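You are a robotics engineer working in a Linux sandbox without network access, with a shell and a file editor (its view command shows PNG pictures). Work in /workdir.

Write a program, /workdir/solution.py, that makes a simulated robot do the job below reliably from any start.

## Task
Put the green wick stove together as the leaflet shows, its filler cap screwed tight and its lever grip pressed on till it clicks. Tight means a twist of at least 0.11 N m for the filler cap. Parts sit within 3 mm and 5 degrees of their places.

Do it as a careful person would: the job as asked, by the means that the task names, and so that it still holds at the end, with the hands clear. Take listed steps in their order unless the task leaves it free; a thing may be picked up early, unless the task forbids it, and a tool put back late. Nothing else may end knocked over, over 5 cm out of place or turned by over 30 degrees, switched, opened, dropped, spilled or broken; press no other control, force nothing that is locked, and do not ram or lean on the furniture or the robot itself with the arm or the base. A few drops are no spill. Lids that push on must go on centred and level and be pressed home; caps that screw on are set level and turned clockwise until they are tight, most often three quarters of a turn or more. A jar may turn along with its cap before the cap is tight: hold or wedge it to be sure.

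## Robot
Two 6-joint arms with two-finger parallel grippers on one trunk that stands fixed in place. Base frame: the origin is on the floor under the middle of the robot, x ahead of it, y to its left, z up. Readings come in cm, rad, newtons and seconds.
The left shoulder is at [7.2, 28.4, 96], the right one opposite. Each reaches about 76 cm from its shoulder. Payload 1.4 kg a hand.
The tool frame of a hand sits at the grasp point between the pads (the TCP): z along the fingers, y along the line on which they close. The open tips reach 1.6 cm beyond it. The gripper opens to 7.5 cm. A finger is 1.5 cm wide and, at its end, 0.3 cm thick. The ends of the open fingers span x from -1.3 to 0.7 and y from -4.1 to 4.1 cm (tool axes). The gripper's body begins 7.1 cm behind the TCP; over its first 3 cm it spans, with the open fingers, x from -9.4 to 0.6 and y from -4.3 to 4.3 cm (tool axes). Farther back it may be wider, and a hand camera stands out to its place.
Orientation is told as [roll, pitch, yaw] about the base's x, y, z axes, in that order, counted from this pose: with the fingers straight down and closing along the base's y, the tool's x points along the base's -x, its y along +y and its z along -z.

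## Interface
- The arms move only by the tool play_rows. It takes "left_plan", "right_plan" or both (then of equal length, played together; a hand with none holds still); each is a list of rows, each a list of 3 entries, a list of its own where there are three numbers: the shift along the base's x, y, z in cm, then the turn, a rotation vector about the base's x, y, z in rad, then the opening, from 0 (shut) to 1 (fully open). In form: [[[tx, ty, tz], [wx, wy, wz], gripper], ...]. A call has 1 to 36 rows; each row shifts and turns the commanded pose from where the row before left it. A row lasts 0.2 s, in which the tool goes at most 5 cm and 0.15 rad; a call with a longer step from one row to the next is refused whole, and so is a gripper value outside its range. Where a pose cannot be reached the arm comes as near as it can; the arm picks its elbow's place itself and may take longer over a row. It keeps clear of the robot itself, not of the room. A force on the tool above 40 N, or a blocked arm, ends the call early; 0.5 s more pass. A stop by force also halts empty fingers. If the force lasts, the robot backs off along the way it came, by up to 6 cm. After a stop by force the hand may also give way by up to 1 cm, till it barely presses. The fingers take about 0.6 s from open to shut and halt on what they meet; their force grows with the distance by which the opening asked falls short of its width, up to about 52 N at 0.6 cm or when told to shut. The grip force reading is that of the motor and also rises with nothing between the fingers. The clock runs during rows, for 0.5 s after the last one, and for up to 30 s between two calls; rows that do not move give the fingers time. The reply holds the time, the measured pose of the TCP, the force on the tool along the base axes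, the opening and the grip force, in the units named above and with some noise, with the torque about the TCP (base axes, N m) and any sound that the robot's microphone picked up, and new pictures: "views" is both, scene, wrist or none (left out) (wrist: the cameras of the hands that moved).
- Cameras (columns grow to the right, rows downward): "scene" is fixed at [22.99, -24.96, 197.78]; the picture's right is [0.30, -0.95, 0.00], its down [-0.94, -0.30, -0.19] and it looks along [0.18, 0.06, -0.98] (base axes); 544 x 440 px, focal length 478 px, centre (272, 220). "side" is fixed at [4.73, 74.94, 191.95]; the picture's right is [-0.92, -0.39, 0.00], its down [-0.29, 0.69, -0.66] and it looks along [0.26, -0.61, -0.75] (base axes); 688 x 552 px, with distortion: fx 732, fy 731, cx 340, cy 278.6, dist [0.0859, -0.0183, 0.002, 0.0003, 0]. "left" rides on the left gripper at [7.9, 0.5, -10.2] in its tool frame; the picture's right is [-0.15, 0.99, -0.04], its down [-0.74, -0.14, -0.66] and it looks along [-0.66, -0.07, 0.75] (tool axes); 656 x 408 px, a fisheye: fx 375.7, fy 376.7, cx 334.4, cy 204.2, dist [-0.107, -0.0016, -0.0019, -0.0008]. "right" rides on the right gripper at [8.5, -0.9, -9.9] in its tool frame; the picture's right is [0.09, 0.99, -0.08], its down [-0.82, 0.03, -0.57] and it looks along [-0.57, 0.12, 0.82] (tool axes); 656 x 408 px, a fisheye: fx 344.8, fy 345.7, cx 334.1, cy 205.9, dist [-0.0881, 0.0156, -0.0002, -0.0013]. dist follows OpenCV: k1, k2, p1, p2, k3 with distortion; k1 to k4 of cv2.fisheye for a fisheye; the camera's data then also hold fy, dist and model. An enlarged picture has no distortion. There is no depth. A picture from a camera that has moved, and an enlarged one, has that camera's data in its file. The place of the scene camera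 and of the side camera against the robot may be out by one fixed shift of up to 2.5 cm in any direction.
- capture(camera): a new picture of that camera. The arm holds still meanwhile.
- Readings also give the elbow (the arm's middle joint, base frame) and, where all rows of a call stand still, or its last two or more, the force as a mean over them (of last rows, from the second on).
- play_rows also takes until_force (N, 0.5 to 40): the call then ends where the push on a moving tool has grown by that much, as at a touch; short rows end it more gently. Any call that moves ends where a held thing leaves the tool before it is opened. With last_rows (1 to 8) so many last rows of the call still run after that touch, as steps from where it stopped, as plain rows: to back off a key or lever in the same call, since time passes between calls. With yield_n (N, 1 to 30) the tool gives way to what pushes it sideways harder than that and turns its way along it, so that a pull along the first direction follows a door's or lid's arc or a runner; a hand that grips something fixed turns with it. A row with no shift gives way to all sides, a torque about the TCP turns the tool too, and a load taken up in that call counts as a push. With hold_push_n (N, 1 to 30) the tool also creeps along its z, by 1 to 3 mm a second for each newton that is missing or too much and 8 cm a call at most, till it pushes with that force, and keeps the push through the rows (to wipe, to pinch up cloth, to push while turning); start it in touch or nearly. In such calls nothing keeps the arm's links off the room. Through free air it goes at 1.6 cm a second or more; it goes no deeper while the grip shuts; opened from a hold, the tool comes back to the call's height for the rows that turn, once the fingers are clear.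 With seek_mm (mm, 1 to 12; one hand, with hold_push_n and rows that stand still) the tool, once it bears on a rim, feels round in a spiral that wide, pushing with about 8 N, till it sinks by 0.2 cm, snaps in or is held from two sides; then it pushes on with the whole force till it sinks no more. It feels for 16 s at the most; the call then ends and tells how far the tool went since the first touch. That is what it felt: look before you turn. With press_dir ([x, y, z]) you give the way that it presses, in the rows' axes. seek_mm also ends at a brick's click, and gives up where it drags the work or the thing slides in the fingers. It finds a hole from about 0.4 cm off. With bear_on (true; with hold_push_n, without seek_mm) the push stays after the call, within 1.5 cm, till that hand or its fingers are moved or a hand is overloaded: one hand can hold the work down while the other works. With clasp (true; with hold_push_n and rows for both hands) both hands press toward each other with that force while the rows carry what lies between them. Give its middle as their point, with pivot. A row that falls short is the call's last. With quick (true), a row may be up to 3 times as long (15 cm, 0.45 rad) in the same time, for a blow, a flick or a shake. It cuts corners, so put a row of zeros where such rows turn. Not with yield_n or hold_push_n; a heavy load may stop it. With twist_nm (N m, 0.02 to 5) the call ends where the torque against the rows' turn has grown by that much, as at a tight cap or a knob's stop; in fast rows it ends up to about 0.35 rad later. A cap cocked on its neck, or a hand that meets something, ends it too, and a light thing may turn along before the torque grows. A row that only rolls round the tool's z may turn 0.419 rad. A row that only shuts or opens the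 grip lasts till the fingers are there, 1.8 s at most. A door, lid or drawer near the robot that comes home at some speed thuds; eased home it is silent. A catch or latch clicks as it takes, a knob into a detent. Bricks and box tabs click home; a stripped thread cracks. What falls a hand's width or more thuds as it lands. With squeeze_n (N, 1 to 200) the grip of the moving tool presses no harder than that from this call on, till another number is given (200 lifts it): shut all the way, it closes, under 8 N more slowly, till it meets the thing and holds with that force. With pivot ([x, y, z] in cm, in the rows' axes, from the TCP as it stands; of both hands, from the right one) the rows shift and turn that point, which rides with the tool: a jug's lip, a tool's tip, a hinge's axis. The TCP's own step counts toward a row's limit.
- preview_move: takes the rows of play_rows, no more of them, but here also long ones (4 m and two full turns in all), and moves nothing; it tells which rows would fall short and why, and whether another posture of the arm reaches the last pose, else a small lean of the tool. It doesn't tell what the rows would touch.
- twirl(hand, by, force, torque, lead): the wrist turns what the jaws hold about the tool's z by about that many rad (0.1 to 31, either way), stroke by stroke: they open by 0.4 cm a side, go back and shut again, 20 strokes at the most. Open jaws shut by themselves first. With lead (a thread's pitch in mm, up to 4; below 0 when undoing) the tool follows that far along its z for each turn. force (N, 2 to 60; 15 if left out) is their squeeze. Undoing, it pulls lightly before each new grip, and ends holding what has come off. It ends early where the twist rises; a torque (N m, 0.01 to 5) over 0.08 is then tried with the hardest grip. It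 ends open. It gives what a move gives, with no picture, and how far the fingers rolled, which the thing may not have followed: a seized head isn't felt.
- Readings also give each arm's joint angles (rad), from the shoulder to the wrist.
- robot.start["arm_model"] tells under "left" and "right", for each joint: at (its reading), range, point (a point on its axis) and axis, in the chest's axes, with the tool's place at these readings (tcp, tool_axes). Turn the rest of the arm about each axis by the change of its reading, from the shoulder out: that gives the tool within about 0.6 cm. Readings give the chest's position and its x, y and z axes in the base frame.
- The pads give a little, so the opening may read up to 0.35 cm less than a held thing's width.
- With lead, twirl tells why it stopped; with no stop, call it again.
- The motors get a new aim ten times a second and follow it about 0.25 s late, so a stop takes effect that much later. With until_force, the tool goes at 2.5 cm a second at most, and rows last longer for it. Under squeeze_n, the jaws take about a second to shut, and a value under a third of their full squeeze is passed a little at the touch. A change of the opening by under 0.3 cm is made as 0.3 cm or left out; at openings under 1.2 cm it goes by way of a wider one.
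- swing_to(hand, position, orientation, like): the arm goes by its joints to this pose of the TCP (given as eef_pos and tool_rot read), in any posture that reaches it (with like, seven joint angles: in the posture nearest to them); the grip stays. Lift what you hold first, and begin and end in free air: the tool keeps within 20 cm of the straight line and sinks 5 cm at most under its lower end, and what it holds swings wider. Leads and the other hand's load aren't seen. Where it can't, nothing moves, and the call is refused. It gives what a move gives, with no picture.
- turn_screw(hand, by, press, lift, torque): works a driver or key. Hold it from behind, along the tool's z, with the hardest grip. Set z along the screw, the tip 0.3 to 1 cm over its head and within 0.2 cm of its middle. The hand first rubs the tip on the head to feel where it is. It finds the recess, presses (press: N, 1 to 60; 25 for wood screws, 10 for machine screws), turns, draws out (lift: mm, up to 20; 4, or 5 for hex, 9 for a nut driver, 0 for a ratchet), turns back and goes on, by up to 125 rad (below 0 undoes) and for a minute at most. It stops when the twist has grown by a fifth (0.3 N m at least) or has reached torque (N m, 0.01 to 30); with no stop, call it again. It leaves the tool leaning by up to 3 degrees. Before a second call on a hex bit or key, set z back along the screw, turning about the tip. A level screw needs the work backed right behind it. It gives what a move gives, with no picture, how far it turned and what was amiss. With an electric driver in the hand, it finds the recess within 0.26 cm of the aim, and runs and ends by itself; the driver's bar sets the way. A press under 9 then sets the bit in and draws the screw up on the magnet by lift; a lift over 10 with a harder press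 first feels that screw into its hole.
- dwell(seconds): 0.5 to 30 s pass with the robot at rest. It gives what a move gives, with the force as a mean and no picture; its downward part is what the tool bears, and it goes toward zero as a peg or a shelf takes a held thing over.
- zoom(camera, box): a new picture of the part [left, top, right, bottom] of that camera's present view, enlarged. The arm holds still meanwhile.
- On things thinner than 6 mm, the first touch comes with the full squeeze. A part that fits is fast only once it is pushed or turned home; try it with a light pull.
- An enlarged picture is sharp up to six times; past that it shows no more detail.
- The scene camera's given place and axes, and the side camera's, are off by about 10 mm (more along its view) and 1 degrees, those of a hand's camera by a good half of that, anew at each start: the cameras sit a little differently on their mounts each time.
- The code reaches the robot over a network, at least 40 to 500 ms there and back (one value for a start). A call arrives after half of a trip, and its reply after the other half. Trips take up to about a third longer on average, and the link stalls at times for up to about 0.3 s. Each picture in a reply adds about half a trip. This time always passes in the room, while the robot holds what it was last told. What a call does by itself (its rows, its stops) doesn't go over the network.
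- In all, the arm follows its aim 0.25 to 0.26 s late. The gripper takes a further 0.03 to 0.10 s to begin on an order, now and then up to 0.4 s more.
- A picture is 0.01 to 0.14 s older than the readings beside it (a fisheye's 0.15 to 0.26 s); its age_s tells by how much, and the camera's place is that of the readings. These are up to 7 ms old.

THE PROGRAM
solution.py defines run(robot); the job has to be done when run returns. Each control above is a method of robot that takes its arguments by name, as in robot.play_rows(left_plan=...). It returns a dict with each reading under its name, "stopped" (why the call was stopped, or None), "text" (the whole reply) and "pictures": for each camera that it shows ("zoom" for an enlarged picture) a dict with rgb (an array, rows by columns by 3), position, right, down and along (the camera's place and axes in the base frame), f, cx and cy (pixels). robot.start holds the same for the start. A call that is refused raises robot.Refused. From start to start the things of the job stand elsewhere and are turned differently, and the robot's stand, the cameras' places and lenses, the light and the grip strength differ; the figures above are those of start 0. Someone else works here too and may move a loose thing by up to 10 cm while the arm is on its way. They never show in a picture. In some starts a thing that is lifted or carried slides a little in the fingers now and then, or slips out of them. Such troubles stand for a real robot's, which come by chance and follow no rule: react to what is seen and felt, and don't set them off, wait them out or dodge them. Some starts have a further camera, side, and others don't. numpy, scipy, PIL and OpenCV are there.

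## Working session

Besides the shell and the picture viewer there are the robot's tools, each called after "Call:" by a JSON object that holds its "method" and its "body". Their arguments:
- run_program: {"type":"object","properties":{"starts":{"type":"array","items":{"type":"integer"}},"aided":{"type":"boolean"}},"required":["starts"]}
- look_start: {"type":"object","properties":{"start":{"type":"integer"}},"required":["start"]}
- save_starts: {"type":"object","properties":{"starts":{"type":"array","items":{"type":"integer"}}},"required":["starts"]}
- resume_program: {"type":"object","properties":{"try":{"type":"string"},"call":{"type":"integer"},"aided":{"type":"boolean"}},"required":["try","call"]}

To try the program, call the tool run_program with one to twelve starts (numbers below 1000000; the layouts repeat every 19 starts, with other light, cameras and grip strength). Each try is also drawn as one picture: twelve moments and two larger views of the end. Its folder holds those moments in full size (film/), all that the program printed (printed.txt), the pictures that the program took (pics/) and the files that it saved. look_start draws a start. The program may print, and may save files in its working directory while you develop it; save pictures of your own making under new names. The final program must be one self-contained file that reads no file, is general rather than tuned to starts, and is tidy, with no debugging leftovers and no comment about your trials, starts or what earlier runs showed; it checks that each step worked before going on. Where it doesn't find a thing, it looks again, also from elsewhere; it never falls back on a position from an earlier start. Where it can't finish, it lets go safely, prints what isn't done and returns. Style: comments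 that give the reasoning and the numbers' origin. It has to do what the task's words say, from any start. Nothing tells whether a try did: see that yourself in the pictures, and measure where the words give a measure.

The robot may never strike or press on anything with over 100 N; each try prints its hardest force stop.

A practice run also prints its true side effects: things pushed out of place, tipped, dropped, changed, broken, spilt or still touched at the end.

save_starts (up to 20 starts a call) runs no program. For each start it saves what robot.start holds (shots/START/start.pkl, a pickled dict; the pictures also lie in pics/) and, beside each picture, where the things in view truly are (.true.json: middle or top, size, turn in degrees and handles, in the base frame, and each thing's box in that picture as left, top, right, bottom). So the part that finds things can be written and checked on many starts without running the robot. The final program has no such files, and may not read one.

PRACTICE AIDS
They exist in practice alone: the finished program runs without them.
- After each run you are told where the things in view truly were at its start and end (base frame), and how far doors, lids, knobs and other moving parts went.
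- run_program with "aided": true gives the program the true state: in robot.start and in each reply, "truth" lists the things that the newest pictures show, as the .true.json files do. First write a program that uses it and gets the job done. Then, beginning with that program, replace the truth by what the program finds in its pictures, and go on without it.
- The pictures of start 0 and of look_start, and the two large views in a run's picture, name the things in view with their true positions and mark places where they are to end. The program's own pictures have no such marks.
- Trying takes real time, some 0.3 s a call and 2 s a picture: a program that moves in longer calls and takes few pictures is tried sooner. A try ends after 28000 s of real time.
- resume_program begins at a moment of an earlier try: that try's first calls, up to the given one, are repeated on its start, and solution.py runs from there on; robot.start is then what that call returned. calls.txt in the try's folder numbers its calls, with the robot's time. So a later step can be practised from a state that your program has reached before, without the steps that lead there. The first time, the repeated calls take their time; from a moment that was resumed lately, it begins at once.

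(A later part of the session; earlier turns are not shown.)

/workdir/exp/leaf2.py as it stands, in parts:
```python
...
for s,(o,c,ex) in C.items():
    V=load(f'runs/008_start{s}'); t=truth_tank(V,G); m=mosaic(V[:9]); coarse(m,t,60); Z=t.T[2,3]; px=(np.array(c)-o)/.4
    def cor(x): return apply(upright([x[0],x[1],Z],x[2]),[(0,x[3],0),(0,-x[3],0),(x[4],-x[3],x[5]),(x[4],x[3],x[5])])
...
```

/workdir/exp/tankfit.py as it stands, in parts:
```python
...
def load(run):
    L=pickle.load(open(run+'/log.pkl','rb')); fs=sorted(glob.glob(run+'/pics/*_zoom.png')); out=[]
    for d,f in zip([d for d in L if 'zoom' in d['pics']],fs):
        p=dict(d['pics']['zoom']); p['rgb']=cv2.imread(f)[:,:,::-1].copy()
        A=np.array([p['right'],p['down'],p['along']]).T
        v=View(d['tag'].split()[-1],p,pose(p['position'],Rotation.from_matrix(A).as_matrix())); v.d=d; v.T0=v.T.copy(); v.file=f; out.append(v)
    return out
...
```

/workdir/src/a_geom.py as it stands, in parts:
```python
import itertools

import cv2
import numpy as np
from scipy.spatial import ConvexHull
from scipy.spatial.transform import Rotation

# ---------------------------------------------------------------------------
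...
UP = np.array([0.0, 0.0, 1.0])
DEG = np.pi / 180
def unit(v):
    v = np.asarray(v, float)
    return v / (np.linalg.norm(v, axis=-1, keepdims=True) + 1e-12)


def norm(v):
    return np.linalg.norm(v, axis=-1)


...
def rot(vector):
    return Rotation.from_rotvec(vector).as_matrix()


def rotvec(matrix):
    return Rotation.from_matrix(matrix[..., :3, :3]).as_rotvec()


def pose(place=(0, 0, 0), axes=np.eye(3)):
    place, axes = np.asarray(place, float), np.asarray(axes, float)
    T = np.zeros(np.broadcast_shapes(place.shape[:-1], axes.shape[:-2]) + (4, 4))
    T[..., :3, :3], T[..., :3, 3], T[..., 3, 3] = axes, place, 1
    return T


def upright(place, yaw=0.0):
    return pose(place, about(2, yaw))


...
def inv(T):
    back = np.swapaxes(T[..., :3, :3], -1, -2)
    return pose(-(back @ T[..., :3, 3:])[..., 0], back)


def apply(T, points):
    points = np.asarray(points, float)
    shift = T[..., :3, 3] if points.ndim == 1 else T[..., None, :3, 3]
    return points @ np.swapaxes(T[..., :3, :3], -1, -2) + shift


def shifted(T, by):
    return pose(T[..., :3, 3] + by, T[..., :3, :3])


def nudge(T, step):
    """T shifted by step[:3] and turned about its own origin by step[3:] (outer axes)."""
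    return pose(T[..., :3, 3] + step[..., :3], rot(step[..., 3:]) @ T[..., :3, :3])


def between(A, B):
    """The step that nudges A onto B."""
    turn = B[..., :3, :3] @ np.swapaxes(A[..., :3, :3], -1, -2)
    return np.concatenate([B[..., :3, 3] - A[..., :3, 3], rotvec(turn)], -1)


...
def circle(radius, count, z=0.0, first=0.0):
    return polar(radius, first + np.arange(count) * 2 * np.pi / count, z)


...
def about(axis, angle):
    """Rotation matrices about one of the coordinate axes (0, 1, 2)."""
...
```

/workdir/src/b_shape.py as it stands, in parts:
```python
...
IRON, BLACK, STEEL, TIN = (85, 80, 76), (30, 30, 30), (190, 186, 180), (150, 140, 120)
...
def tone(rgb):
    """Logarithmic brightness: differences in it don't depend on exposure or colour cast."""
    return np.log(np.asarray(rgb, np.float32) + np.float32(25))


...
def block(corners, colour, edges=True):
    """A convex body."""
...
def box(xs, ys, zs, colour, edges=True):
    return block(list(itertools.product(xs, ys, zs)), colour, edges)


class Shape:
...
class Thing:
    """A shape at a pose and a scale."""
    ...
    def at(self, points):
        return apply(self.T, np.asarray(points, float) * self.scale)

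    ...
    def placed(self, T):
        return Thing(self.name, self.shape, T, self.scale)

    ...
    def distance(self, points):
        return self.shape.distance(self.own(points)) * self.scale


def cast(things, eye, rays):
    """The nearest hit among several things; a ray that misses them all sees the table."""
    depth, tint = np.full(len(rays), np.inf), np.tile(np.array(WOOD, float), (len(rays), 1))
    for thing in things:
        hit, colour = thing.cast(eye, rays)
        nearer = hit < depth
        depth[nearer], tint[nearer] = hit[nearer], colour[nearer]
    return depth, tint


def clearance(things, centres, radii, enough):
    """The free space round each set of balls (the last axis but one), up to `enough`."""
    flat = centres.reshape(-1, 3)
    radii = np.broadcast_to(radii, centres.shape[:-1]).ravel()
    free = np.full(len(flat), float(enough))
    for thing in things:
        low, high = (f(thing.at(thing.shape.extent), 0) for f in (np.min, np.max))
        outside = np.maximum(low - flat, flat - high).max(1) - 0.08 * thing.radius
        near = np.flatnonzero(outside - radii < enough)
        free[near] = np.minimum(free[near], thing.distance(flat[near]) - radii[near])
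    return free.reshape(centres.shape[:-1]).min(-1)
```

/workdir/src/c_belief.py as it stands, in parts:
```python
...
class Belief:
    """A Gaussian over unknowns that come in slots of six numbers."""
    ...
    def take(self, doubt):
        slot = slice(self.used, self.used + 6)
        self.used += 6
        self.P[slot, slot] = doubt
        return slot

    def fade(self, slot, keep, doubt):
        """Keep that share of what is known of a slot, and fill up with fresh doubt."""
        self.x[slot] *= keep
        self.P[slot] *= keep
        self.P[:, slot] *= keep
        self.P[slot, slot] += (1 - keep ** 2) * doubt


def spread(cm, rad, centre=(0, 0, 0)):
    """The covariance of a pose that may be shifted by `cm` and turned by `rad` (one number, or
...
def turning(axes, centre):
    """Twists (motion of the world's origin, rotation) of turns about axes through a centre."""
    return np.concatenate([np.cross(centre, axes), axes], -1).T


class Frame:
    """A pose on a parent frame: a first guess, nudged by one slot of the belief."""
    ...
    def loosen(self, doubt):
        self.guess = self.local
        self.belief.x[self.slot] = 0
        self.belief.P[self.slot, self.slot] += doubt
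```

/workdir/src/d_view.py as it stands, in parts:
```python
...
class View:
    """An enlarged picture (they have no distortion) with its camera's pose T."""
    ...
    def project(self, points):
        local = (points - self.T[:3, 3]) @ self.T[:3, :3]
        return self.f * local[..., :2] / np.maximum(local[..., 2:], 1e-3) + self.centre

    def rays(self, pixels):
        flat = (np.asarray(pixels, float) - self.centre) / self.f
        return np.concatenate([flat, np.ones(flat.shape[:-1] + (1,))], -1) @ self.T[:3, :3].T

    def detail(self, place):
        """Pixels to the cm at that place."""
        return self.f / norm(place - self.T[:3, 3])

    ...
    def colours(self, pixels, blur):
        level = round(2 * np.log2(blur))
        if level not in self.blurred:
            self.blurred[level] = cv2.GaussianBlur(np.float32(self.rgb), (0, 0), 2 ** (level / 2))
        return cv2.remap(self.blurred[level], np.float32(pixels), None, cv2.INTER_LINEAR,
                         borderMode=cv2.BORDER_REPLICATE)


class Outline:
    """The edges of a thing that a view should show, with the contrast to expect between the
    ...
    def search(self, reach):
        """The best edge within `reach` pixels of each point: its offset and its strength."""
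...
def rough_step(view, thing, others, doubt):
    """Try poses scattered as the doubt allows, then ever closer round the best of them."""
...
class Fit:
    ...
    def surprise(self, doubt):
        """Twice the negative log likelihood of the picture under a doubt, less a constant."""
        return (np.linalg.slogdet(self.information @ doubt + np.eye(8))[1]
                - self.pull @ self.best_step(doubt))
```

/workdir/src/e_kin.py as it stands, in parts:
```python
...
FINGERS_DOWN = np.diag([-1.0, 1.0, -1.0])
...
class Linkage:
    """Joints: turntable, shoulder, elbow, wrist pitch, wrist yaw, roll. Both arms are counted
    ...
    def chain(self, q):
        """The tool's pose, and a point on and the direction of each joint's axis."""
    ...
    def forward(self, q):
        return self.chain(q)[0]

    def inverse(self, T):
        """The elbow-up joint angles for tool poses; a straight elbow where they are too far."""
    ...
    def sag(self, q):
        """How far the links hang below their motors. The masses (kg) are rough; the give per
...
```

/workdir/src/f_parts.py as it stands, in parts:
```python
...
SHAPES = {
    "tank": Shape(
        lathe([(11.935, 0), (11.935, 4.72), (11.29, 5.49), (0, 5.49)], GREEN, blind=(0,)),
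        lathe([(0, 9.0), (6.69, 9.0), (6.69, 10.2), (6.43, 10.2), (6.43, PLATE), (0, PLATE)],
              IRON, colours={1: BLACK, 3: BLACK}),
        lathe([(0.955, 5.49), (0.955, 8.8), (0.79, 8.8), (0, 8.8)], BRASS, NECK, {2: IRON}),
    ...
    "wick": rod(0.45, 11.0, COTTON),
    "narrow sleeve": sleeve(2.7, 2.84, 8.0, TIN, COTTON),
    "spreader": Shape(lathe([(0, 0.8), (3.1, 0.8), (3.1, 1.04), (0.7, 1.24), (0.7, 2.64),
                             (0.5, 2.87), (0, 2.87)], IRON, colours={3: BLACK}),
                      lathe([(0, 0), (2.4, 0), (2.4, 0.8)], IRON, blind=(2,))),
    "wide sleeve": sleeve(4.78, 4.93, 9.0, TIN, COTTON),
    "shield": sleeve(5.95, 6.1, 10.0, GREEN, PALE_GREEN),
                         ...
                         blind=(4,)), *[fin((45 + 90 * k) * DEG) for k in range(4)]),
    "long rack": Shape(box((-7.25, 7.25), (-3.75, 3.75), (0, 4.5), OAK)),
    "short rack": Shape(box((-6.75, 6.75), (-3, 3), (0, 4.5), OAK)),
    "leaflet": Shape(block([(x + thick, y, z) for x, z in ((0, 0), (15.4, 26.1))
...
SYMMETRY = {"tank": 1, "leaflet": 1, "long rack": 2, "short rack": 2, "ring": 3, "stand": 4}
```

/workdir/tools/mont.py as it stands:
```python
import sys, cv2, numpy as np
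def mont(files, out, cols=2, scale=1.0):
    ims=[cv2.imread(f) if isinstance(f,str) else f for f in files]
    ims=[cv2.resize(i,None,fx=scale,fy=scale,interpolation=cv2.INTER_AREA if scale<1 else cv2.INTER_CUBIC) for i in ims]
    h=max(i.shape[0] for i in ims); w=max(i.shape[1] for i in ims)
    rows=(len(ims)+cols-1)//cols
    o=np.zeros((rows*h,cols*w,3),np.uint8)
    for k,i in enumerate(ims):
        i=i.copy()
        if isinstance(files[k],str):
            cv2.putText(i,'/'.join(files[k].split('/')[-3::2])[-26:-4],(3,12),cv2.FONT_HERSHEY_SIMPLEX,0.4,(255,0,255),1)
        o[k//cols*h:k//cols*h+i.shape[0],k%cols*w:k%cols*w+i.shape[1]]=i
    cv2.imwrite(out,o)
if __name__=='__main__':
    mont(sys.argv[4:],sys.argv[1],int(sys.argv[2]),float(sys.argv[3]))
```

View /workdir/tmp/a.png

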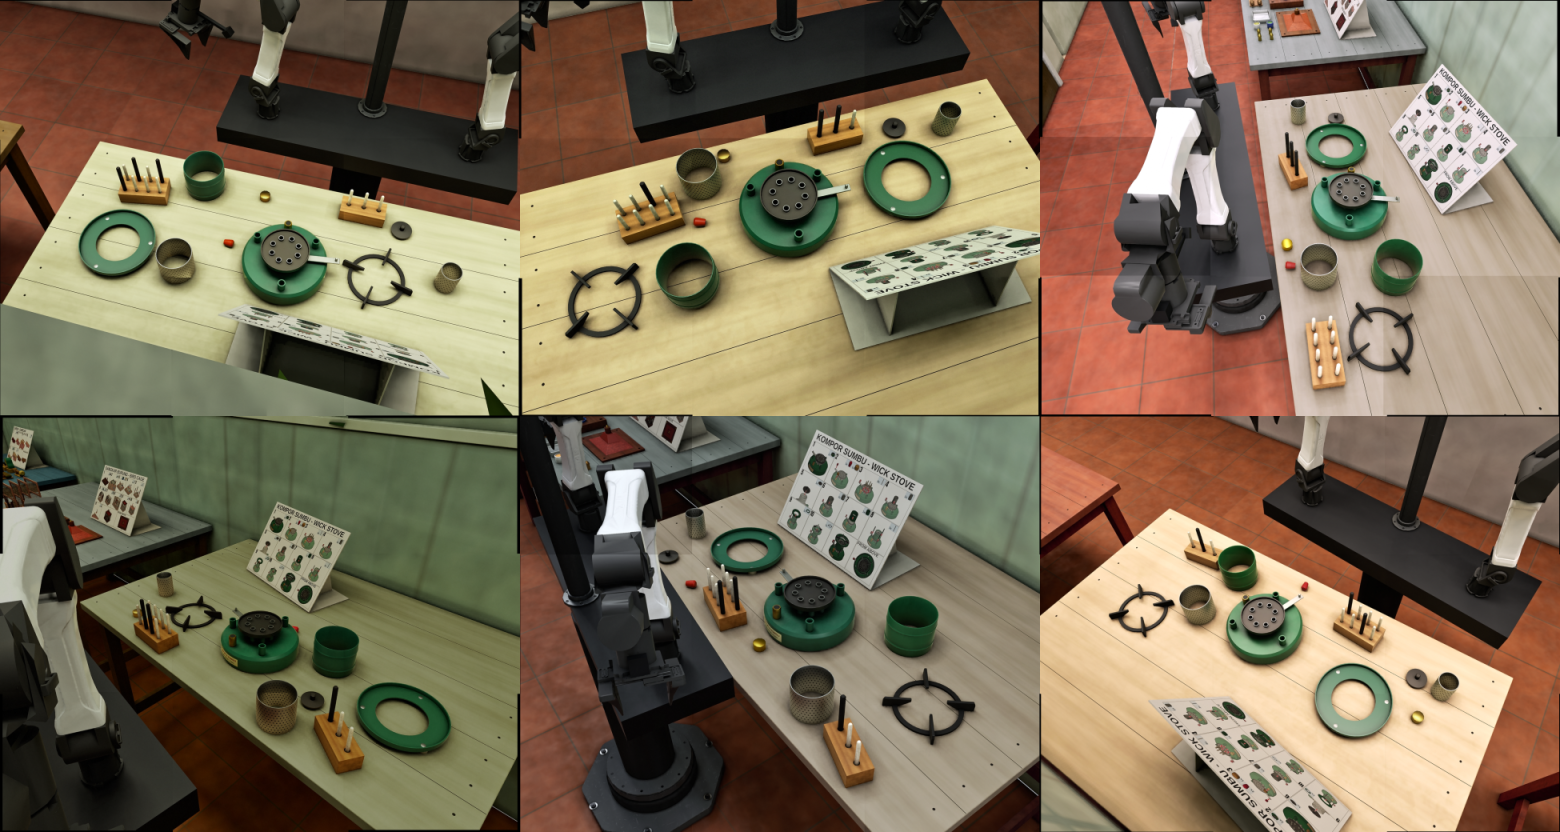

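```bash
cd /workdir && python3 - <<'E'
p='/workdir/src/b_shape.py'; s=open(p).read()
s=s.replace('''        return self.shape.distance(self.own(points)) * self.scale
''','''        return self.shape.distance(self.own(points)) * self.scale

    def bounds(self):
        corners, bulge = self.at(self.shape.extent), 0.08 * self.radius
        return corners.min(0) - bulge, corners.max(0) + bulge


class Balls:
    """A rough stand-in for the robot's own links, which hide things and are in the way."""

    def __init__(self, centres, radii):
        self.centres, self.radii = centres, radii

    def cast(self, eye, rays):
        along = unit(rays) @ (self.centres - eye).T
        inside = self.radii ** 2 + along ** 2 - norm(self.centres - eye) ** 2
        entry = along - np.sqrt(np.abs(inside))
        depth = np.where((inside > 0) & (entry > 0), entry, np.inf).min(1) / norm(rays)
        return depth, np.tile(np.array(IRON, float), (len(rays), 1))

    def distance(self, points):
        return np.min(cdist(points, self.centres) - self.radii, 1)

    def bounds(self):
        return self.centres.min(0) - self.radii.max(), self.centres.max(0) + self.radii.max()
''')
s=s.replace('''        low, high = (f(thing.at(thing.shape.extent), 0) for f in (np.min, np.max))
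        outside = np.maximum(low - flat, flat - high).max(1) - 0.08 * thing.radius
        near = np.flatnonzero(outside - radii < enough)
''','''        low, high = thing.bounds()
        near = np.flatnonzero(np.maximum(low - flat, flat - high).max(1) - radii < enough)
''')
open(p,'w').write(s)
p='/workdir/src/a_geom.py'; s=open(p).read()
s=s.replace("import itertools\n","import functools\nimport itertools\n").replace("from scipy.spatial import ConvexHull\n","from scipy.spatial import ConvexHull\nfrom scipy.spatial.distance import cdist\n")
open(p,'w').write(s)
E
cat > src/g_arm.py <<'E'
from f_parts import *

# ---------------------------------------------------------------------------
# An arm: where it truly is, and how to get it somewhere
# ---------------------------------------------------------------------------

FULL_GAP = 7.5
# Sections through a finger, from pictures of it: z, x from and to, y from and to its inner face.
FINGER = np.array([(-5.8, -8.85, 0.56, 0.4, 2.7), (-3.8, -4.39, 0.55, 0.24, 1.9),
                   (-1.16, -1.94, 0.53, 0.08, 0.79), (1.55, -0.57, 0.55, 0.0, 0.3)])


class Trouble(Exception):
    """A step didn't work out."""


@functools.lru_cache(64)
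def hand_shape(gap):
    pieces = [block([(x, side * (gap / 2 + y), section[0]) for section in pair
                     for x in section[1:3] for y in section[3:]], BLACK)
              for side in (-1, 1) for pair in zip(FINGER, FINGER[1:])]
    half = max(4.5, gap / 2 + 2.9)
    return Shape(*pieces, box((-9.4, 0.6), (-half, half), (-9.2, -5.8), BLACK, edges=False))


@functools.lru_cache(64)
def hand_balls(gap):
    """The hand as rows of x, y, z and radius: motor, camera and its stalk, body, fingers."""
    balls = [(-4.4, 0, z, 3.2) for z in (-11, -14, -17)] + [(9.6, 0, -12, 2.2), (8.4, 0, -10.5, 1.6)]
    balls += [(x, 0, -12.2, 1.2) for x in (0, 2, 4, 6)]
    half = max(3.2, gap / 2 + 1.6)
    balls += [(x, y, -7.7, 1.6) for x in np.linspace(-8, -0.8, 4) for y in np.linspace(-half, half, 4)]
    for z in (1.42, 0.9, 0.3, -0.4, -1.16, -2, -2.9, -3.8, -4.8, -5.8):
        x0, x1, y0, y1 = (np.interp(z, FINGER[:, 0], column) for column in FINGER.T[1:])
        r = (y1 - y0) / 2
        balls += [(x, side * (gap / 2 + y0 + r), z, r)
                  for x in np.linspace(x0 + r, x1 - r, 3 if z > -4 else 4) for side in (-1, 1)]
    return np.array(balls)


def camera_pose(picture):
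    axes = np.transpose([picture["right"], picture["down"], picture["along"]])
    return pose(picture["position"], rot(rotvec(axes)))


class Arm:
    """The readings come from the motors. The true tool pose T follows from them with the arm's
    foot, its joints' zeros and a little play in each joint, all unknowns of the belief."""

    PLAY = np.diag(np.square([0.0012, 0.001, 0.0012, 0.0022, 0.0022, 0.002]))  # scatter of fixes
    LASH = 0.0015  # rad by which the turntable trails its motor, which no weight takes up

    def __init__(self, world, side):
        start, belief = world.robot.start, world.belief
        self.world, self.side, self.belief = world, side, belief
        self.outward = 1 if side == "left" else -1
        self.linkage = Linkage(start, side)
        self.foot = Frame(belief, None, self.linkage.foot, spread(0.75, 0.012))
        self.zeros, self.play = belief.take(spread(0.03, 0.03)), belief.take(self.PLAY)
        self.held, self.lash, self.q = None, 0.0, None
        self.read(start)
        mount = inv(self.as_read(self.q)) @ camera_pose(start["pictures"][side])
        self.camera = Frame(belief, self, mount, spread(0.5, 0.009))
        self.opening = FULL_GAP

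    def read(self, reply):
        axes = Rotation.from_euler("xyz", reply[self.side + "_tool_rot"]).as_matrix()
        tool = pose(reply[self.side + "_eef_pos"], axes @ FINGERS_DOWN)
        q = self.linkage.inverse(inv(self.linkage.foot) @ tool)
        if self.q is not None:
            self.lash = np.clip(self.lash - (q[0] - self.q[0]), -self.LASH, self.LASH)
            self.belief.fade(self.play, np.exp(-0.003 - norm(q - self.q) / 0.8), self.PLAY)
        self.q, self.links = q, q + self.linkage.sag(q) + [self.lash, 0, 0, 0, 0, 0]
        self.gap = reply[self.side + "_finger_gap"]
        self.force = np.array(reply[self.side + "_ft_force"], float)
        self.moment = np.array(reply[self.side + "_moment"], float)

    def as_read(self, q):
        return self.linkage.foot @ self.linkage.forward(q)

    @property
    def angles(self):
        return self.links + self.belief.x[self.zeros] + self.belief.x[self.play]

    @property
    def T(self):
        return self.foot.T @ self.linkage.forward(self.angles)

    def twists(self):
        J, foot = self.foot.twists(), self.foot.T
        _, points, axes = self.linkage.chain(self.angles)
        J[:, self.play] = J[:, self.zeros] = turning(axes @ foot[:3, :3].T, apply(foot, points))
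        return J

    def joints(self, T):
        """The readings at which the tool truly is at T."""
        q = self.linkage.inverse(inv(self.foot.T) @ T) - (self.angles - self.links)
        return q - self.linkage.sag(q) - [self.lash, 0, 0, 0, 0, 0]

    def leeway(self, T):
        straight = self.linkage.inverse(inv(self.foot.T) @ T)[..., 2] - self.linkage.crook - 0.2
        return np.minimum(self.linkage.leeway(self.joints(T)), straight)

    def balls(self, q, on_tool):
        """Centres and radii for the links and for balls that ride on the tool, at readings q."""
        tool, points, _ = self.linkage.chain(q + self.angles - self.q)
        mix = np.maximum(0, 1 - np.abs(np.r_[np.linspace(1, 3, 11), 3.5][:, None] - np.arange(6)))
        centres = np.concatenate([mix @ points, apply(tool, on_tool[:, :3])], -2)
        return apply(self.foot.T, centres), np.r_[np.full(len(mix), 4.8), on_tool[:, 3]]

    def play_rows(self, steps, rest=1, **options):
        """Play steps (shift and turn) and some still rows; whether all of them ran."""
        steps = np.concatenate([np.reshape(steps, (-1, 6)), np.zeros((rest, 6))]).tolist()
        rows = [[step[:3], step[3:], float(self.opening / FULL_GAP)] for step in steps]
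        for first in range(0, len(rows), 36):
            plan = {self.side + "_plan": rows[first:first + 36]}
            reply = self.world.call("play_rows", **plan, **options)
            if reply["stopped"] or "out of reach" in reply["text"]:
                return False
        return True

    def follow(self, path, pace, **options):
        """Go through the readings in `path` at `pace` cm a row, easing in and out. Rows only
        tell changes, so the arm's droop below its command carries over."""
        path = np.concatenate([[self.q], np.reshape(path, (-1, 6))])
        fine = np.concatenate([np.linspace(a, b, 20) for a, b in zip(path, path[1:])])
        steps = between(self.as_read(fine[:-1]), self.as_read(fine[1:]))
        # 36 cm to the radian keeps a turn within its limit as long as a shift is.
        way = np.r_[0, np.cumsum(np.maximum(norm(steps[:, :3]), 36 * norm(steps[:, 3:])))]
        ease = [0.3, 0.6] if way[-1] > 2 * pace else []
        rows = np.cumsum([0] + ease + [1] * int(way[-1] / pace + 1 - 2 * sum(ease)) + ease[::-1])
        stops = np.transpose([np.interp(rows / rows[-1] * way[-1], way, joint) for joint in fine.T])
        return self.play_rows(between(self.as_read(stops[:-1]), self.as_read(stops[1:])), **options)

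    def slide(self, T, pace=1.5, **options):
        """Go in a straight line."""
        line = nudge(self.T, np.linspace(0, between(self.T, T), 6)[1:])
        return self.follow(self.joints(line), pace, **options)

    def settle(self, T, within, point=(0, 0, 0), tries=10):
        """Friction leaves the soft joints a little off their aim: correct until that point of
        the tool is within so many cm of where T puts it. Returns how far off it is."""
        for turn in range(tries + 1):
            miss = norm((apply(self.T, point) - apply(T, point)) * [1, 1, 0.5])
            miss = max(miss, 6 * norm(between(self.T, T)[3:]))
            if miss < within or turn == tries or not self.follow(self.joints(T), 2.0):
                return miss

    def set_gap(self, gap, **options):
        self.opening = float(np.clip(gap, 0, FULL_GAP))
        self.play_rows([], rest=2, **options)
E
cat > src/h_world.py <<'E'
from g_arm import *

# ---------------------------------------------------------------------------
# The room as the cameras have shown it
# ---------------------------------------------------------------------------

# The robot's own shelf and mast, measured in the scene camera's pictures.
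TRUNK = Thing("trunk", Shape(box((-6.5, 17), (-44, 44), (79, 89), BLACK, edges=False),
                             box((-6.5, 1), (-3.5, 3.5), (89, 170), BLACK, edges=False)), np.eye(4))
NO_SLACK = np.zeros((6, 6))


class Part(Thing):
    """A thing whose pose is a frame of the belief."""

    def __init__(self, world, name, parent, T, doubt):
        self.world, self.name, self.shape = world, name, SHAPES[name]
        self.frame = Frame(world.belief, parent, inv(parent.T) @ T, doubt)
        self.seat = None  # its place on the tank, once it has been put there

    @property
    def T(self):
        return self.frame.T

    @property
    def scale(self):
        return self.world.scale


class World:
    def __init__(self, robot):
        self.robot, self.belief, self.parts, self.heard = robot, Belief(), [], ""
        # Only where the search begins: a table of the usual height, parts of about their size.
        self.table = Frame(self.belief, None, pose([0, 0, 74]), spread([0, 0, 1.2], 0))
        self.size = self.belief.take(spread([0.04, 0, 0], 0)).start
        self.arms = [Arm(self, "left"), Arm(self, "right")]
        self.fixed = [name for name in ("scene", "side") if name in robot.start["pictures"]]
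        self.cameras = {arm.side: arm.camera for arm in self.arms}
        for name in self.fixed:
            given = camera_pose(robot.start["pictures"][name])
            self.cameras[name] = Frame(self.belief, None, given, spread(1.8, 0.018))

    @property
    def scale(self):
        return 0.96 + self.belief.x[self.size]

    @property
    def level(self):
        return self.table.T[2, 3]

    def call(self, control, **arguments):
        reply = getattr(self.robot, control)(**arguments)
        self.heard = reply["text"]
        for arm in self.arms:
            arm.read(reply)
        return reply

    def other(self, arm):
        return self.arms[arm is self.arms[0]]

    def named(self, *names):
        return [part for part in self.parts if part.name in names]

    def add(self, name, parent, T, doubt):
        self.parts.append(Part(self, name, parent, T, doubt))
        return self.parts[-1]

    def things(self, *without):
        return [TRUNK] + [part.placed(part.T) for part in self.parts if part not in without]

    def scenery(self, *without):
        """All that can hide something from a camera."""
        things = self.things(*without)
        for arm in self.arms:
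            things.append(Balls(*arm.balls(arm.q, hand_balls(0)[:4])))
            things.append(Thing("hand", hand_shape(round(arm.gap, 1)), arm.T))
        return things

    def zoom(self, name, window):
        picture = self.robot.zoom(camera=name, box=[float(edge) for edge in window])
        return View(name, picture["pictures"]["zoom"], self.cameras[name].T)

    def close_up(self, name, points, margin=0.02):
        """An enlarged view of these points with `margin` rad to spare; None if out of sight."""
        lens = self.robot.start["pictures"][name]
        size = np.array(lens["rgb"].shape[1::-1])
        local = apply(inv(self.cameras[name].T), points)
        off_axis = np.minimum(np.arctan2(norm(local[:, :2]), local[:, 2]), 1.3)
        if lens.get("model") == "fisheye":
            off_axis *= 1 + lens["dist"][0] * off_axis ** 2
        else:
            off_axis = np.tan(off_axis)
        pixels = lens["f"] * off_axis[:, None] * unit(local[:, :2]) + [lens["cx"], lens["cy"]]
        low, high = np.maximum(pixels.min(0), 0), np.minimum(pixels.max(0), size)
        if np.any(high < low + 2):
            return None
        # No finer than the sixfold that is sharp, nor than the shapes are true (14 cm a picture).
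        half = max(np.max(high - low) / 2 + margin * lens["f"], size.min() / 12,
                   7 * lens["f"] / np.median(norm(local)))
        middle = (low + high) / 2
        return self.zoom(name, [*np.maximum(middle - half, 0), *np.minimum(middle + half, size)])

    def sensitivity(self, camera, part):
        """How the step of a part as a camera sees it depends on the belief."""
        J = part.frame.twists() - camera.twists()
        H = np.concatenate([J[:3] + np.cross(J[3:].T, part.T[:3, 3]).T, J[3:], 0 * J[:2]])
        H[6, self.size] = 1
        return H

    def doubt(self, view, part, slack=NO_SLACK):
        """The covariance of that step, if the part may have moved by `slack` on its parent."""
        H = self.sensitivity(self.cameras[view.name], part)
        own = H[:, part.frame.slot]
        swelling = 0.012 + 0.4 / view.detail(part.middle)
        return (H @ self.belief.P @ H.T + own @ slack @ own.T
                + np.diag(np.square([0.012] * 3 + [0.0007] * 3 + [0.001, swelling])))

    def absorb(self, view, part, fit):
        """The iterated Kalman update from one fit."""
        belief, camera = self.belief, self.cameras[view.name]
        x, T, scale = belief.x.copy(), part.T, self.scale
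        for _ in range(3):
            back = view.T @ inv(camera.T)
            axes = np.eye(8)
            axes[:3, :3] = axes[3:6, 3:6] = back[:3, :3]
            H, doubt = axes @ self.sensitivity(camera, part), axes @ self.doubt(view, part) @ axes.T
            base = np.r_[between(T, back @ part.T), self.scale - scale, 0] - H @ (belief.x - x)
            gain = belief.P @ H.T @ np.linalg.inv(fit.information @ doubt + np.eye(8))
            belief.x = x + gain @ (fit.pull - fit.information @ base)
        belief.P -= gain @ (fit.information @ H @ belief.P)
        belief.P = (belief.P + belief.P.T) / 2
        view.T = camera.T

    def match(self, view, part, slack):
        """The best fit of a part near where it is believed; None if it can't be seen there."""
        view.T = self.cameras[view.name].T
        thing, others, doubt = part.placed(part.T), self.scenery(part), self.doubt(view, part, slack)
        outline = Outline(view, thing, others, most=150)
        if len(outline) < 15 or outline.share < 0.12:
            return None
        fit = Fit(view, thing, others, doubt, np.zeros(8), (6, 4, 3, 2, 2))
        if fit.support < 0.85:
            step = rough_step(view, thing, others, doubt)
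            found = Fit(view, thing, others, doubt, step, (9, 6, 4, 3, 2, 2))
            fit = found if found.support > fit.support + 0.04 and found.count > fit.count / 2 else fit
        return fit

    def sight(self, view, part, slack=NO_SLACK, need=0.55):
        """Learn from a view of a part, which may have moved by `slack`. True if the picture
        bears it out, False if it doesn't, None if the part is hidden from this camera."""
        fit = view and self.match(view, part, slack)
        if fit is None:
            return None
        if fit.support < need:
            return False
        if fit.surprise(self.doubt(view, part, slack)) + 4 < fit.surprise(self.doubt(view, part)):
            part.frame.loosen(slack)
        self.absorb(view, part, fit)
        return True
E
cat > src/i_hunt.py <<'E'
from h_world import *

# ---------------------------------------------------------------------------
# Finding things whose place isn't known
# ---------------------------------------------------------------------------

WORK_AREA = np.array([(14.0, -84.0), (84.0, 78.0)])  # what the two arms can reach of a table
ON_TABLE = spread([0.7, 0.7, 0.01], [0.001, 0.001, 0.1])


def lying(name):
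    """The pose of a round part on its side, over the point that it lies on."""
    shape = SHAPES[name]
    taper = 7 * DEG if name == "grip" else 0
    T = pose(axes=about(1, np.pi / 2 - taper)) @ pose(-shape.middle)
    return shifted(T, -UP * apply(T, shape.extent)[:, 2].min())


def headings(name, rest):
    """Yaws so close together that no edge moves by more than 1.2 cm from one to the next."""
    standing = abs(rest[2, 2]) > 0.9
    if standing and name not in SYMMETRY:
        return [0.0]
    if name == "leaflet":  # it faces its reader
        return np.arange(-0.35, 0.36, 0.05)
    period = 2 * np.pi / (SYMMETRY[name] if standing else 1 if name in ("grip", "cap") else 2)
    count = int(period * max(SHAPES[name].radius, 2.5) / 1.2) + 1
    return np.arange(count) * period / count


def candidates(view, thing, yaws, area, level, keep):
    """The poses on the table where the view suits a thing best; thing.T is how it rests."""
    found = []
    tiles = np.ceil((area[1] - area[0]) / 24).astype(int)
    reach = (area[1] - area[0]) / tiles / 2
    grid = np.array(list(itertools.product(*[np.arange(-r, r, 0.55) for r in reach], [0])))
    for tile, yaw in itertools.product(np.ndindex(*tiles), yaws):
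        centre = np.r_[area[0] + reach * (2 * np.array(tile) + 1), level]
        shifts = grid[view.inside(view.project(centre + grid))]
        if not len(shifts):
            continue
        centre, shifts = centre + shifts.mean(0), shifts - shifts.mean(0)
        T = upright(centre, yaw) @ thing.T
        outline = Outline(view, thing.placed(T), [], 0.35 * view.detail(centre), most=100)
        if len(outline) < 12:
            continue
        shifts = shifts[np.argsort(-outline.scores(shifted(T, shifts), 16))[:150]]
        scores = outline.scores(shifted(T, shifts), 100)
        for _ in range(2):
            best = shifts[scores.argmax()]
            found.append((scores.max(), shifted(T, best)))
            scores = scores * (norm(shifts - best) > 2)
    chosen = []
    for _, T in sorted(found, key=lambda item: -item[0]):
        rivals = sum(norm(T[:3, 3] - other[:3, 3]) < 2.5 for other in chosen)
        if len(chosen) < keep and rivals < min(len(yaws), 3):
            chosen.append(T)
    return chosen


def off_colour(view, thing, others):
    """How far the thing's hue and brightness, set against the table's, are from its own."""
    eye, corners = view.T[:3, 3], view.project(thing.at(thing.shape.extent))
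    border = 2.5 * view.detail(thing.middle)
    pixels = np.array(list(itertools.product(*np.linspace(corners.min(0) - border,
                                                          corners.max(0) + border, 45).T)))
    pixels = pixels[view.inside(pixels)]
    (depth, tint), (behind, _) = (cast(some, eye, view.rays(pixels)) for some in ([thing], others))
    own, table = depth < behind, np.isinf(np.minimum(depth, behind))
    if own.sum() < 5 or table.sum() < 5:
        return 1.0, 1.0
    excess = tone(view.colours(pixels[:, None], 1.0)[:, 0]) - tone(tint)
    off = np.median(excess[own], 0) - np.percentile(excess[table], 70, 0)
    return norm(off - off.mean()), off.mean()
E
mkdir -p dev && cat > dev/fake.py <<'E'
import sys,glob,pickle,json,time; sys.path[:0]=['/workdir/src','/workdir/tools']
from i_hunt import *
from mont import mont
np.set_printoptions(precision=2,suppress=True,linewidth=200)
def draw(v,ols,scale=1):
    im=cv2.resize(v.rgb[:,:,::-1].copy(),None,fx=scale,fy=scale,interpolation=cv2.INTER_CUBIC)
    for o in ols:
        if not len(o): continue
        px=v.project(o.thing.at(o.own)); ok=o.search(2.)[1]>.33
        for p,k in zip(px,ok): cv2.circle(im,tuple(np.round(((p+.5)*scale-.5)*8).astype(int)),8,(255,255,0) if k else (255,0,255),-1,cv2.LINE_AA,3)
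    return im
def stitch(V):
    f=np.median([v.f for v in V]); lo=np.min([-(v.centre+.5)/v.f for v in V],0); hi=np.max([(v.size-v.centre-.5)/v.f for v in V],0)
    size=np.round((hi-lo)*f).astype(int); rgb=np.zeros((size[1],size[0],3),np.uint8); c=-lo*f
    for v in V:
        k=f/v.f; cv2.warpAffine(v.rgb,np.c_[np.eye(2)*k,c-.5-k*v.centre],tuple(size),rgb,borderMode=cv2.BORDER_TRANSPARENT)
    return View(V[0].name,dict(rgb=rgb,f=f,cx=c[0],cy=c[1]),V[0].T)
class Fake:
    def __init__(s,run):
        L=pickle.load(open(run+'/log.pkl','rb')); s.start=dict(L[0]); s.last=L[-1]; s.truth=L[0]['truth']
        s.start['pictures']={c:dict(p,rgb=cv2.imread(f'{run}/pics/000_{c}.png')[:,:,::-1]) for c,p in L[0]['pics'].items()}
        s.V=[View(d['tag'].split()[-1],dict(d['pics']['zoom'],rgb=cv2.imread(f)[:,:,::-1].copy()),camera_pose(d['pics']['zoom'])) for d,f in zip([d for d in L if 'zoom' in d['pics']],sorted(glob.glob(run+'/pics/*_zoom.png')))]
E
cat > dev/t_hunt.py <<'E'
from fake import *
for s in sys.argv[1:]:
    r=Fake(f'runs/008_start{s}'); w=World(r); [a.read(r.last) for a in w.arms]; v=stitch(r.V[:9]); print('start',s)
    for name in ['tank','leaflet','ring','stand','shield','long rack','short rack','wide sleeve','narrow sleeve','spreader','cap','grip']:
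        t0=time.time(); rest=lying(name) if name=='grip' else np.eye(4); th=Thing(name,SHAPES[name],rest,w.scale); others=w.scenery()
        C=candidates(v,th,[0] if name=='tank' else headings(name,rest),WORK_AREA,w.level,10)
        if name=='tank': C=candidates(v,th,headings(name,rest),C[0][:2,3]+[[-1.5],[1.5]],w.level,3)
        p=w.add(name,w.table,C[0],ON_TABLE); out=[]
        for T in C:
            p.frame.put(w.table,T,ON_TABLE); f=Fit(v,th.placed(T),others,w.doubt(v,p),np.zeros(8),(9,6,4,3,2,2))
            if f.count: out.append((f.support,f.outline.share,*off_colour(v,f.thing,others),T,f))
        out.sort(key=lambda o:-o[0]+o[2]*.5+(o[1]<.2)); T,f=out[0][-2:]; p.frame.put(w.table,T,ON_TABLE); w.absorb(v,p,f)
        alt=[o for o in out if norm(o[5].thing.middle-f.thing.middle)>1][:2]
        print(' ',name[:8].ljust(8),p.T[:3,3].round(1),np.array(out[0][:4]),*[np.array(o[:4]) for o in alt],round(time.time()-t0))
    print(w.scale)
E
python3 dev/t_hunt.py 19 21 36
```

```text
start 19
  tank     [ 49.5 -13.3  73.9] [0.95 0.75 0.11 0.03] [0.73 0.77 0.12 0.04] [0.74 0.75 0.14 0.05] 1
  leaflet  [69.4 50.4 73.8] [ 0.96  0.34  0.28 -0.26] [0.77 0.75 0.04 0.06] [0.75 0.75 0.03 0.06] 2
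  ring     [ 56.1 -59.7  73.8] [0.88 0.71 0.09 0.06] [0.81 0.06 0.42 0.33] [0.78 0.07 0.43 0.24] 3
  stand    [46.  11.4 73.8] [0.97 0.68 0.18 0.21] [0.26 0.41 0.22 1.29] [0.22 0.6  0.43 1.09] 3
  shield   [ 29.  -43.7  73.8] [0.9  0.85 0.3  0.38] [0.35 0.64 0.09 0.46] [0.34 0.62 0.09 0.57] 0
  long rac [ 37.3 -59.5  73.8] [0.9  0.75 0.06 0.13] [0.55 0.75 0.07 0.11] [0.54 0.75 0.1  0.18] 3
  short ra [26.1  3.7 73.8] [0.96 0.75 0.07 0.16] [0.65 0.72 0.05 0.13] [0.62 0.64 0.07 0.12] 3
  wide sle [ 58.3 -41.   73.8] [0.99 0.86 0.22 0.09] [0.47 0.69 0.12 0.48] [0.4  0.86 0.15 0.34] 0
  narrow s [41.9 29.2 73.8] [ 0.95  0.88  0.26 -0.03] [ 0.7   0.85  0.18 -0.19] [ 0.63  0.87  0.18 -0.18] 0
  spreader [28.2 15.5 73.8] [0.9  0.65 0.16 0.03] [0.75 0.23 0.26 0.16] [ 0.72  0.64  0.21 -0.54] 0
  cap      [ 28.2 -25.1  73.8] [ 1.    0.79  0.13 -0.04] [ 0.77  0.79  0.58 -0.77] [ 0.52  0.79  0.33 -0.28] 0
  grip     [ 46.7 -31.5  74.6] [0.98 0.84 0.71 0.11] [ 0.8   0.82  1.06 -0.31] [ 0.6   0.79  0.82 -0.12] 2
0.952498590106136
start 21
  tank     [ 49.4 -19.5  74. ] [0.24 0.77 0.26 0.57] [0.21 0.77 0.24 0.57] [0.23 0.78 0.3  0.6 ] 1
  leaflet  [73.3 -7.9 74. ] [0.73 0.75 0.08 0.16] [0.71 0.75 0.07 0.18] [0.71 0.75 0.07 0.18] 2
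  ring     [50.7  9.1 74. ] [0.43 0.71 0.25 0.56] [0.38 0.23 0.2  0.74] [0.36 0.25 0.19 0.71] 3
  stand    [ 42.4 -61.5  74. ] [0.59 0.7  0.16 0.55] [0.43 0.7  0.25 0.84] [0.42 0.7  0.26 0.91] 2
  shield   [ 52.6 -43.9  74. ] [0.81 0.84 0.42 0.7 ] [0.7  0.69 0.41 0.95] [0.6  0.84 0.32 0.62] 0
  long rac [ 27.1 -61.3  74.1] [0.78 0.75 0.08 0.16] [0.59 0.75 0.09 0.2 ] [0.54 0.75 0.08 0.18] 3
  short ra [ 27.6 -60.9  74.2] [0.88 0.54 0.09 0.25] [0.83 0.46 0.09 0.22] [0.79 0.21 0.1  0.25] 2
  wide sle [ 30.4 -39.5  74.2] [0.59 0.85 0.21 0.25] [0.38 0.52 0.11 0.43] [0.42 0.81 0.25 0.13] 0
  narrow s [41.  28.7 74.3] [0.86 0.87 0.24 0.1 ] [ 0.67  0.21  0.12 -0.24] [0.57 0.82 0.27 0.1 ] 0
  spreader [41.2 28.  74.3] [0.8  0.34 0.29 0.04] [0.45 0.54 0.2  0.3 ] [0.39 0.54 0.19 0.26] 0
  cap      [ 23.8 -34.9  74.3] [ 0.74  0.79  0.44 -0.01] [ 0.74  0.71  0.5  -0.46] [ 0.48  0.58  0.64 -0.4 ] 0
  grip     [ 39.6 -12.   75.1] [0.73 0.82 1.18 0.13] [0.52 0.44 0.77 0.55] [0.36 0.42 0.91 0.54] 1
0.9453951745911136
start 36
  tank     [ 51.2 -15.5  73.9] [0.97 0.76 0.1  0.21] [0.81 0.75 0.08 0.24] 1
  leaflet  [77.7 10.3 73.9] [ 0.71  0.63  0.06 -0.  ] [ 0.68  0.63  0.08 -0.04] [ 0.68  0.63  0.08 -0.05] 2
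  ring     [53.2 18.  73.9] [0.93 0.71 0.12 0.12] [0.93 0.04 0.41 0.41] [1.   0.03 1.   1.  ] 3
  stand    [ 70.  -51.   73.9] [0.96 0.67 0.12 0.15] [0.48 0.28 0.27 0.87] [0.48 0.29 0.26 1.06] 3
  shield   [ 40.7 -36.1  73.9] [0.99 0.85 0.35 0.22] [0.26 0.55 0.21 0.26] [0.32 0.85 0.44 0.69] 0
  long rac [20.7 -0.4 73.9] [ 0.64  0.59  0.41 -0.54] [ 0.45  0.37  0.23 -0.04] [ 0.4   0.39  0.23 -0.01] 3
  short ra [20.1 11.6 73.9] [ 0.81  0.45  0.33 -0.55] [ 0.64  0.75  0.04 -0.29] [ 0.6   0.75  0.04 -0.23] 3
  wide sle [ 58.7 -36.2  73.9] [0.93 0.85 0.19 0.13] [ 0.38  0.51  0.19 -0.48] [0.4  0.72 0.24 0.11] 0
  narrow s [35.9 35.8 74. ] [0.97 0.87 0.22 0.1 ] [0.61 0.87 0.08 0.32] [ 0.58  0.88  0.15 -0.14] 0
  spreader [36.7 28.5 74. ] [0.96 0.64 0.12 0.04] [ 0.71  0.47  0.21 -0.63] [ 0.54  0.55  0.25 -0.08] 0
  cap      [46.6 34.4 74. ] [ 1.    0.81  0.21 -0.04] [ 0.61  0.79  0.48 -0.32] [ 0.62  0.8   0.71 -0.47] 0
  grip     [ 29.3 -16.8  74.8] [0.98 0.62 0.3  0.27] [0.59 0.56 0.73 0.54] 2
0.944974169572081
```

```bash
cd /workdir && cat > dev/t_rack.py <<'E'
from fake import *
ims=[]
for s in (19,20,21,28,36,37):
    r=Fake(f'runs/008_start{s}'); v=stitch(r.V[:9]); P=np.array([t['centre'] for t in r.truth if t['name'] in('stove wick','stove post')])
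    for side in(P[:,1]>-25,P[:,1]<-25):
        c=P[side].mean(0); u=v.project(c); h=int(12*v.detail(c)); ims.append(cv2.resize(cv2.getRectSubPix(v.rgb,(2*h,2*h),tuple(u))[:,:,::-1],(300,300),interpolation=cv2.INTER_CUBIC))
mont(ims,'tmp/a.png',6)
E
python3 dev/t_rack.py
```

```text
(no output)
```

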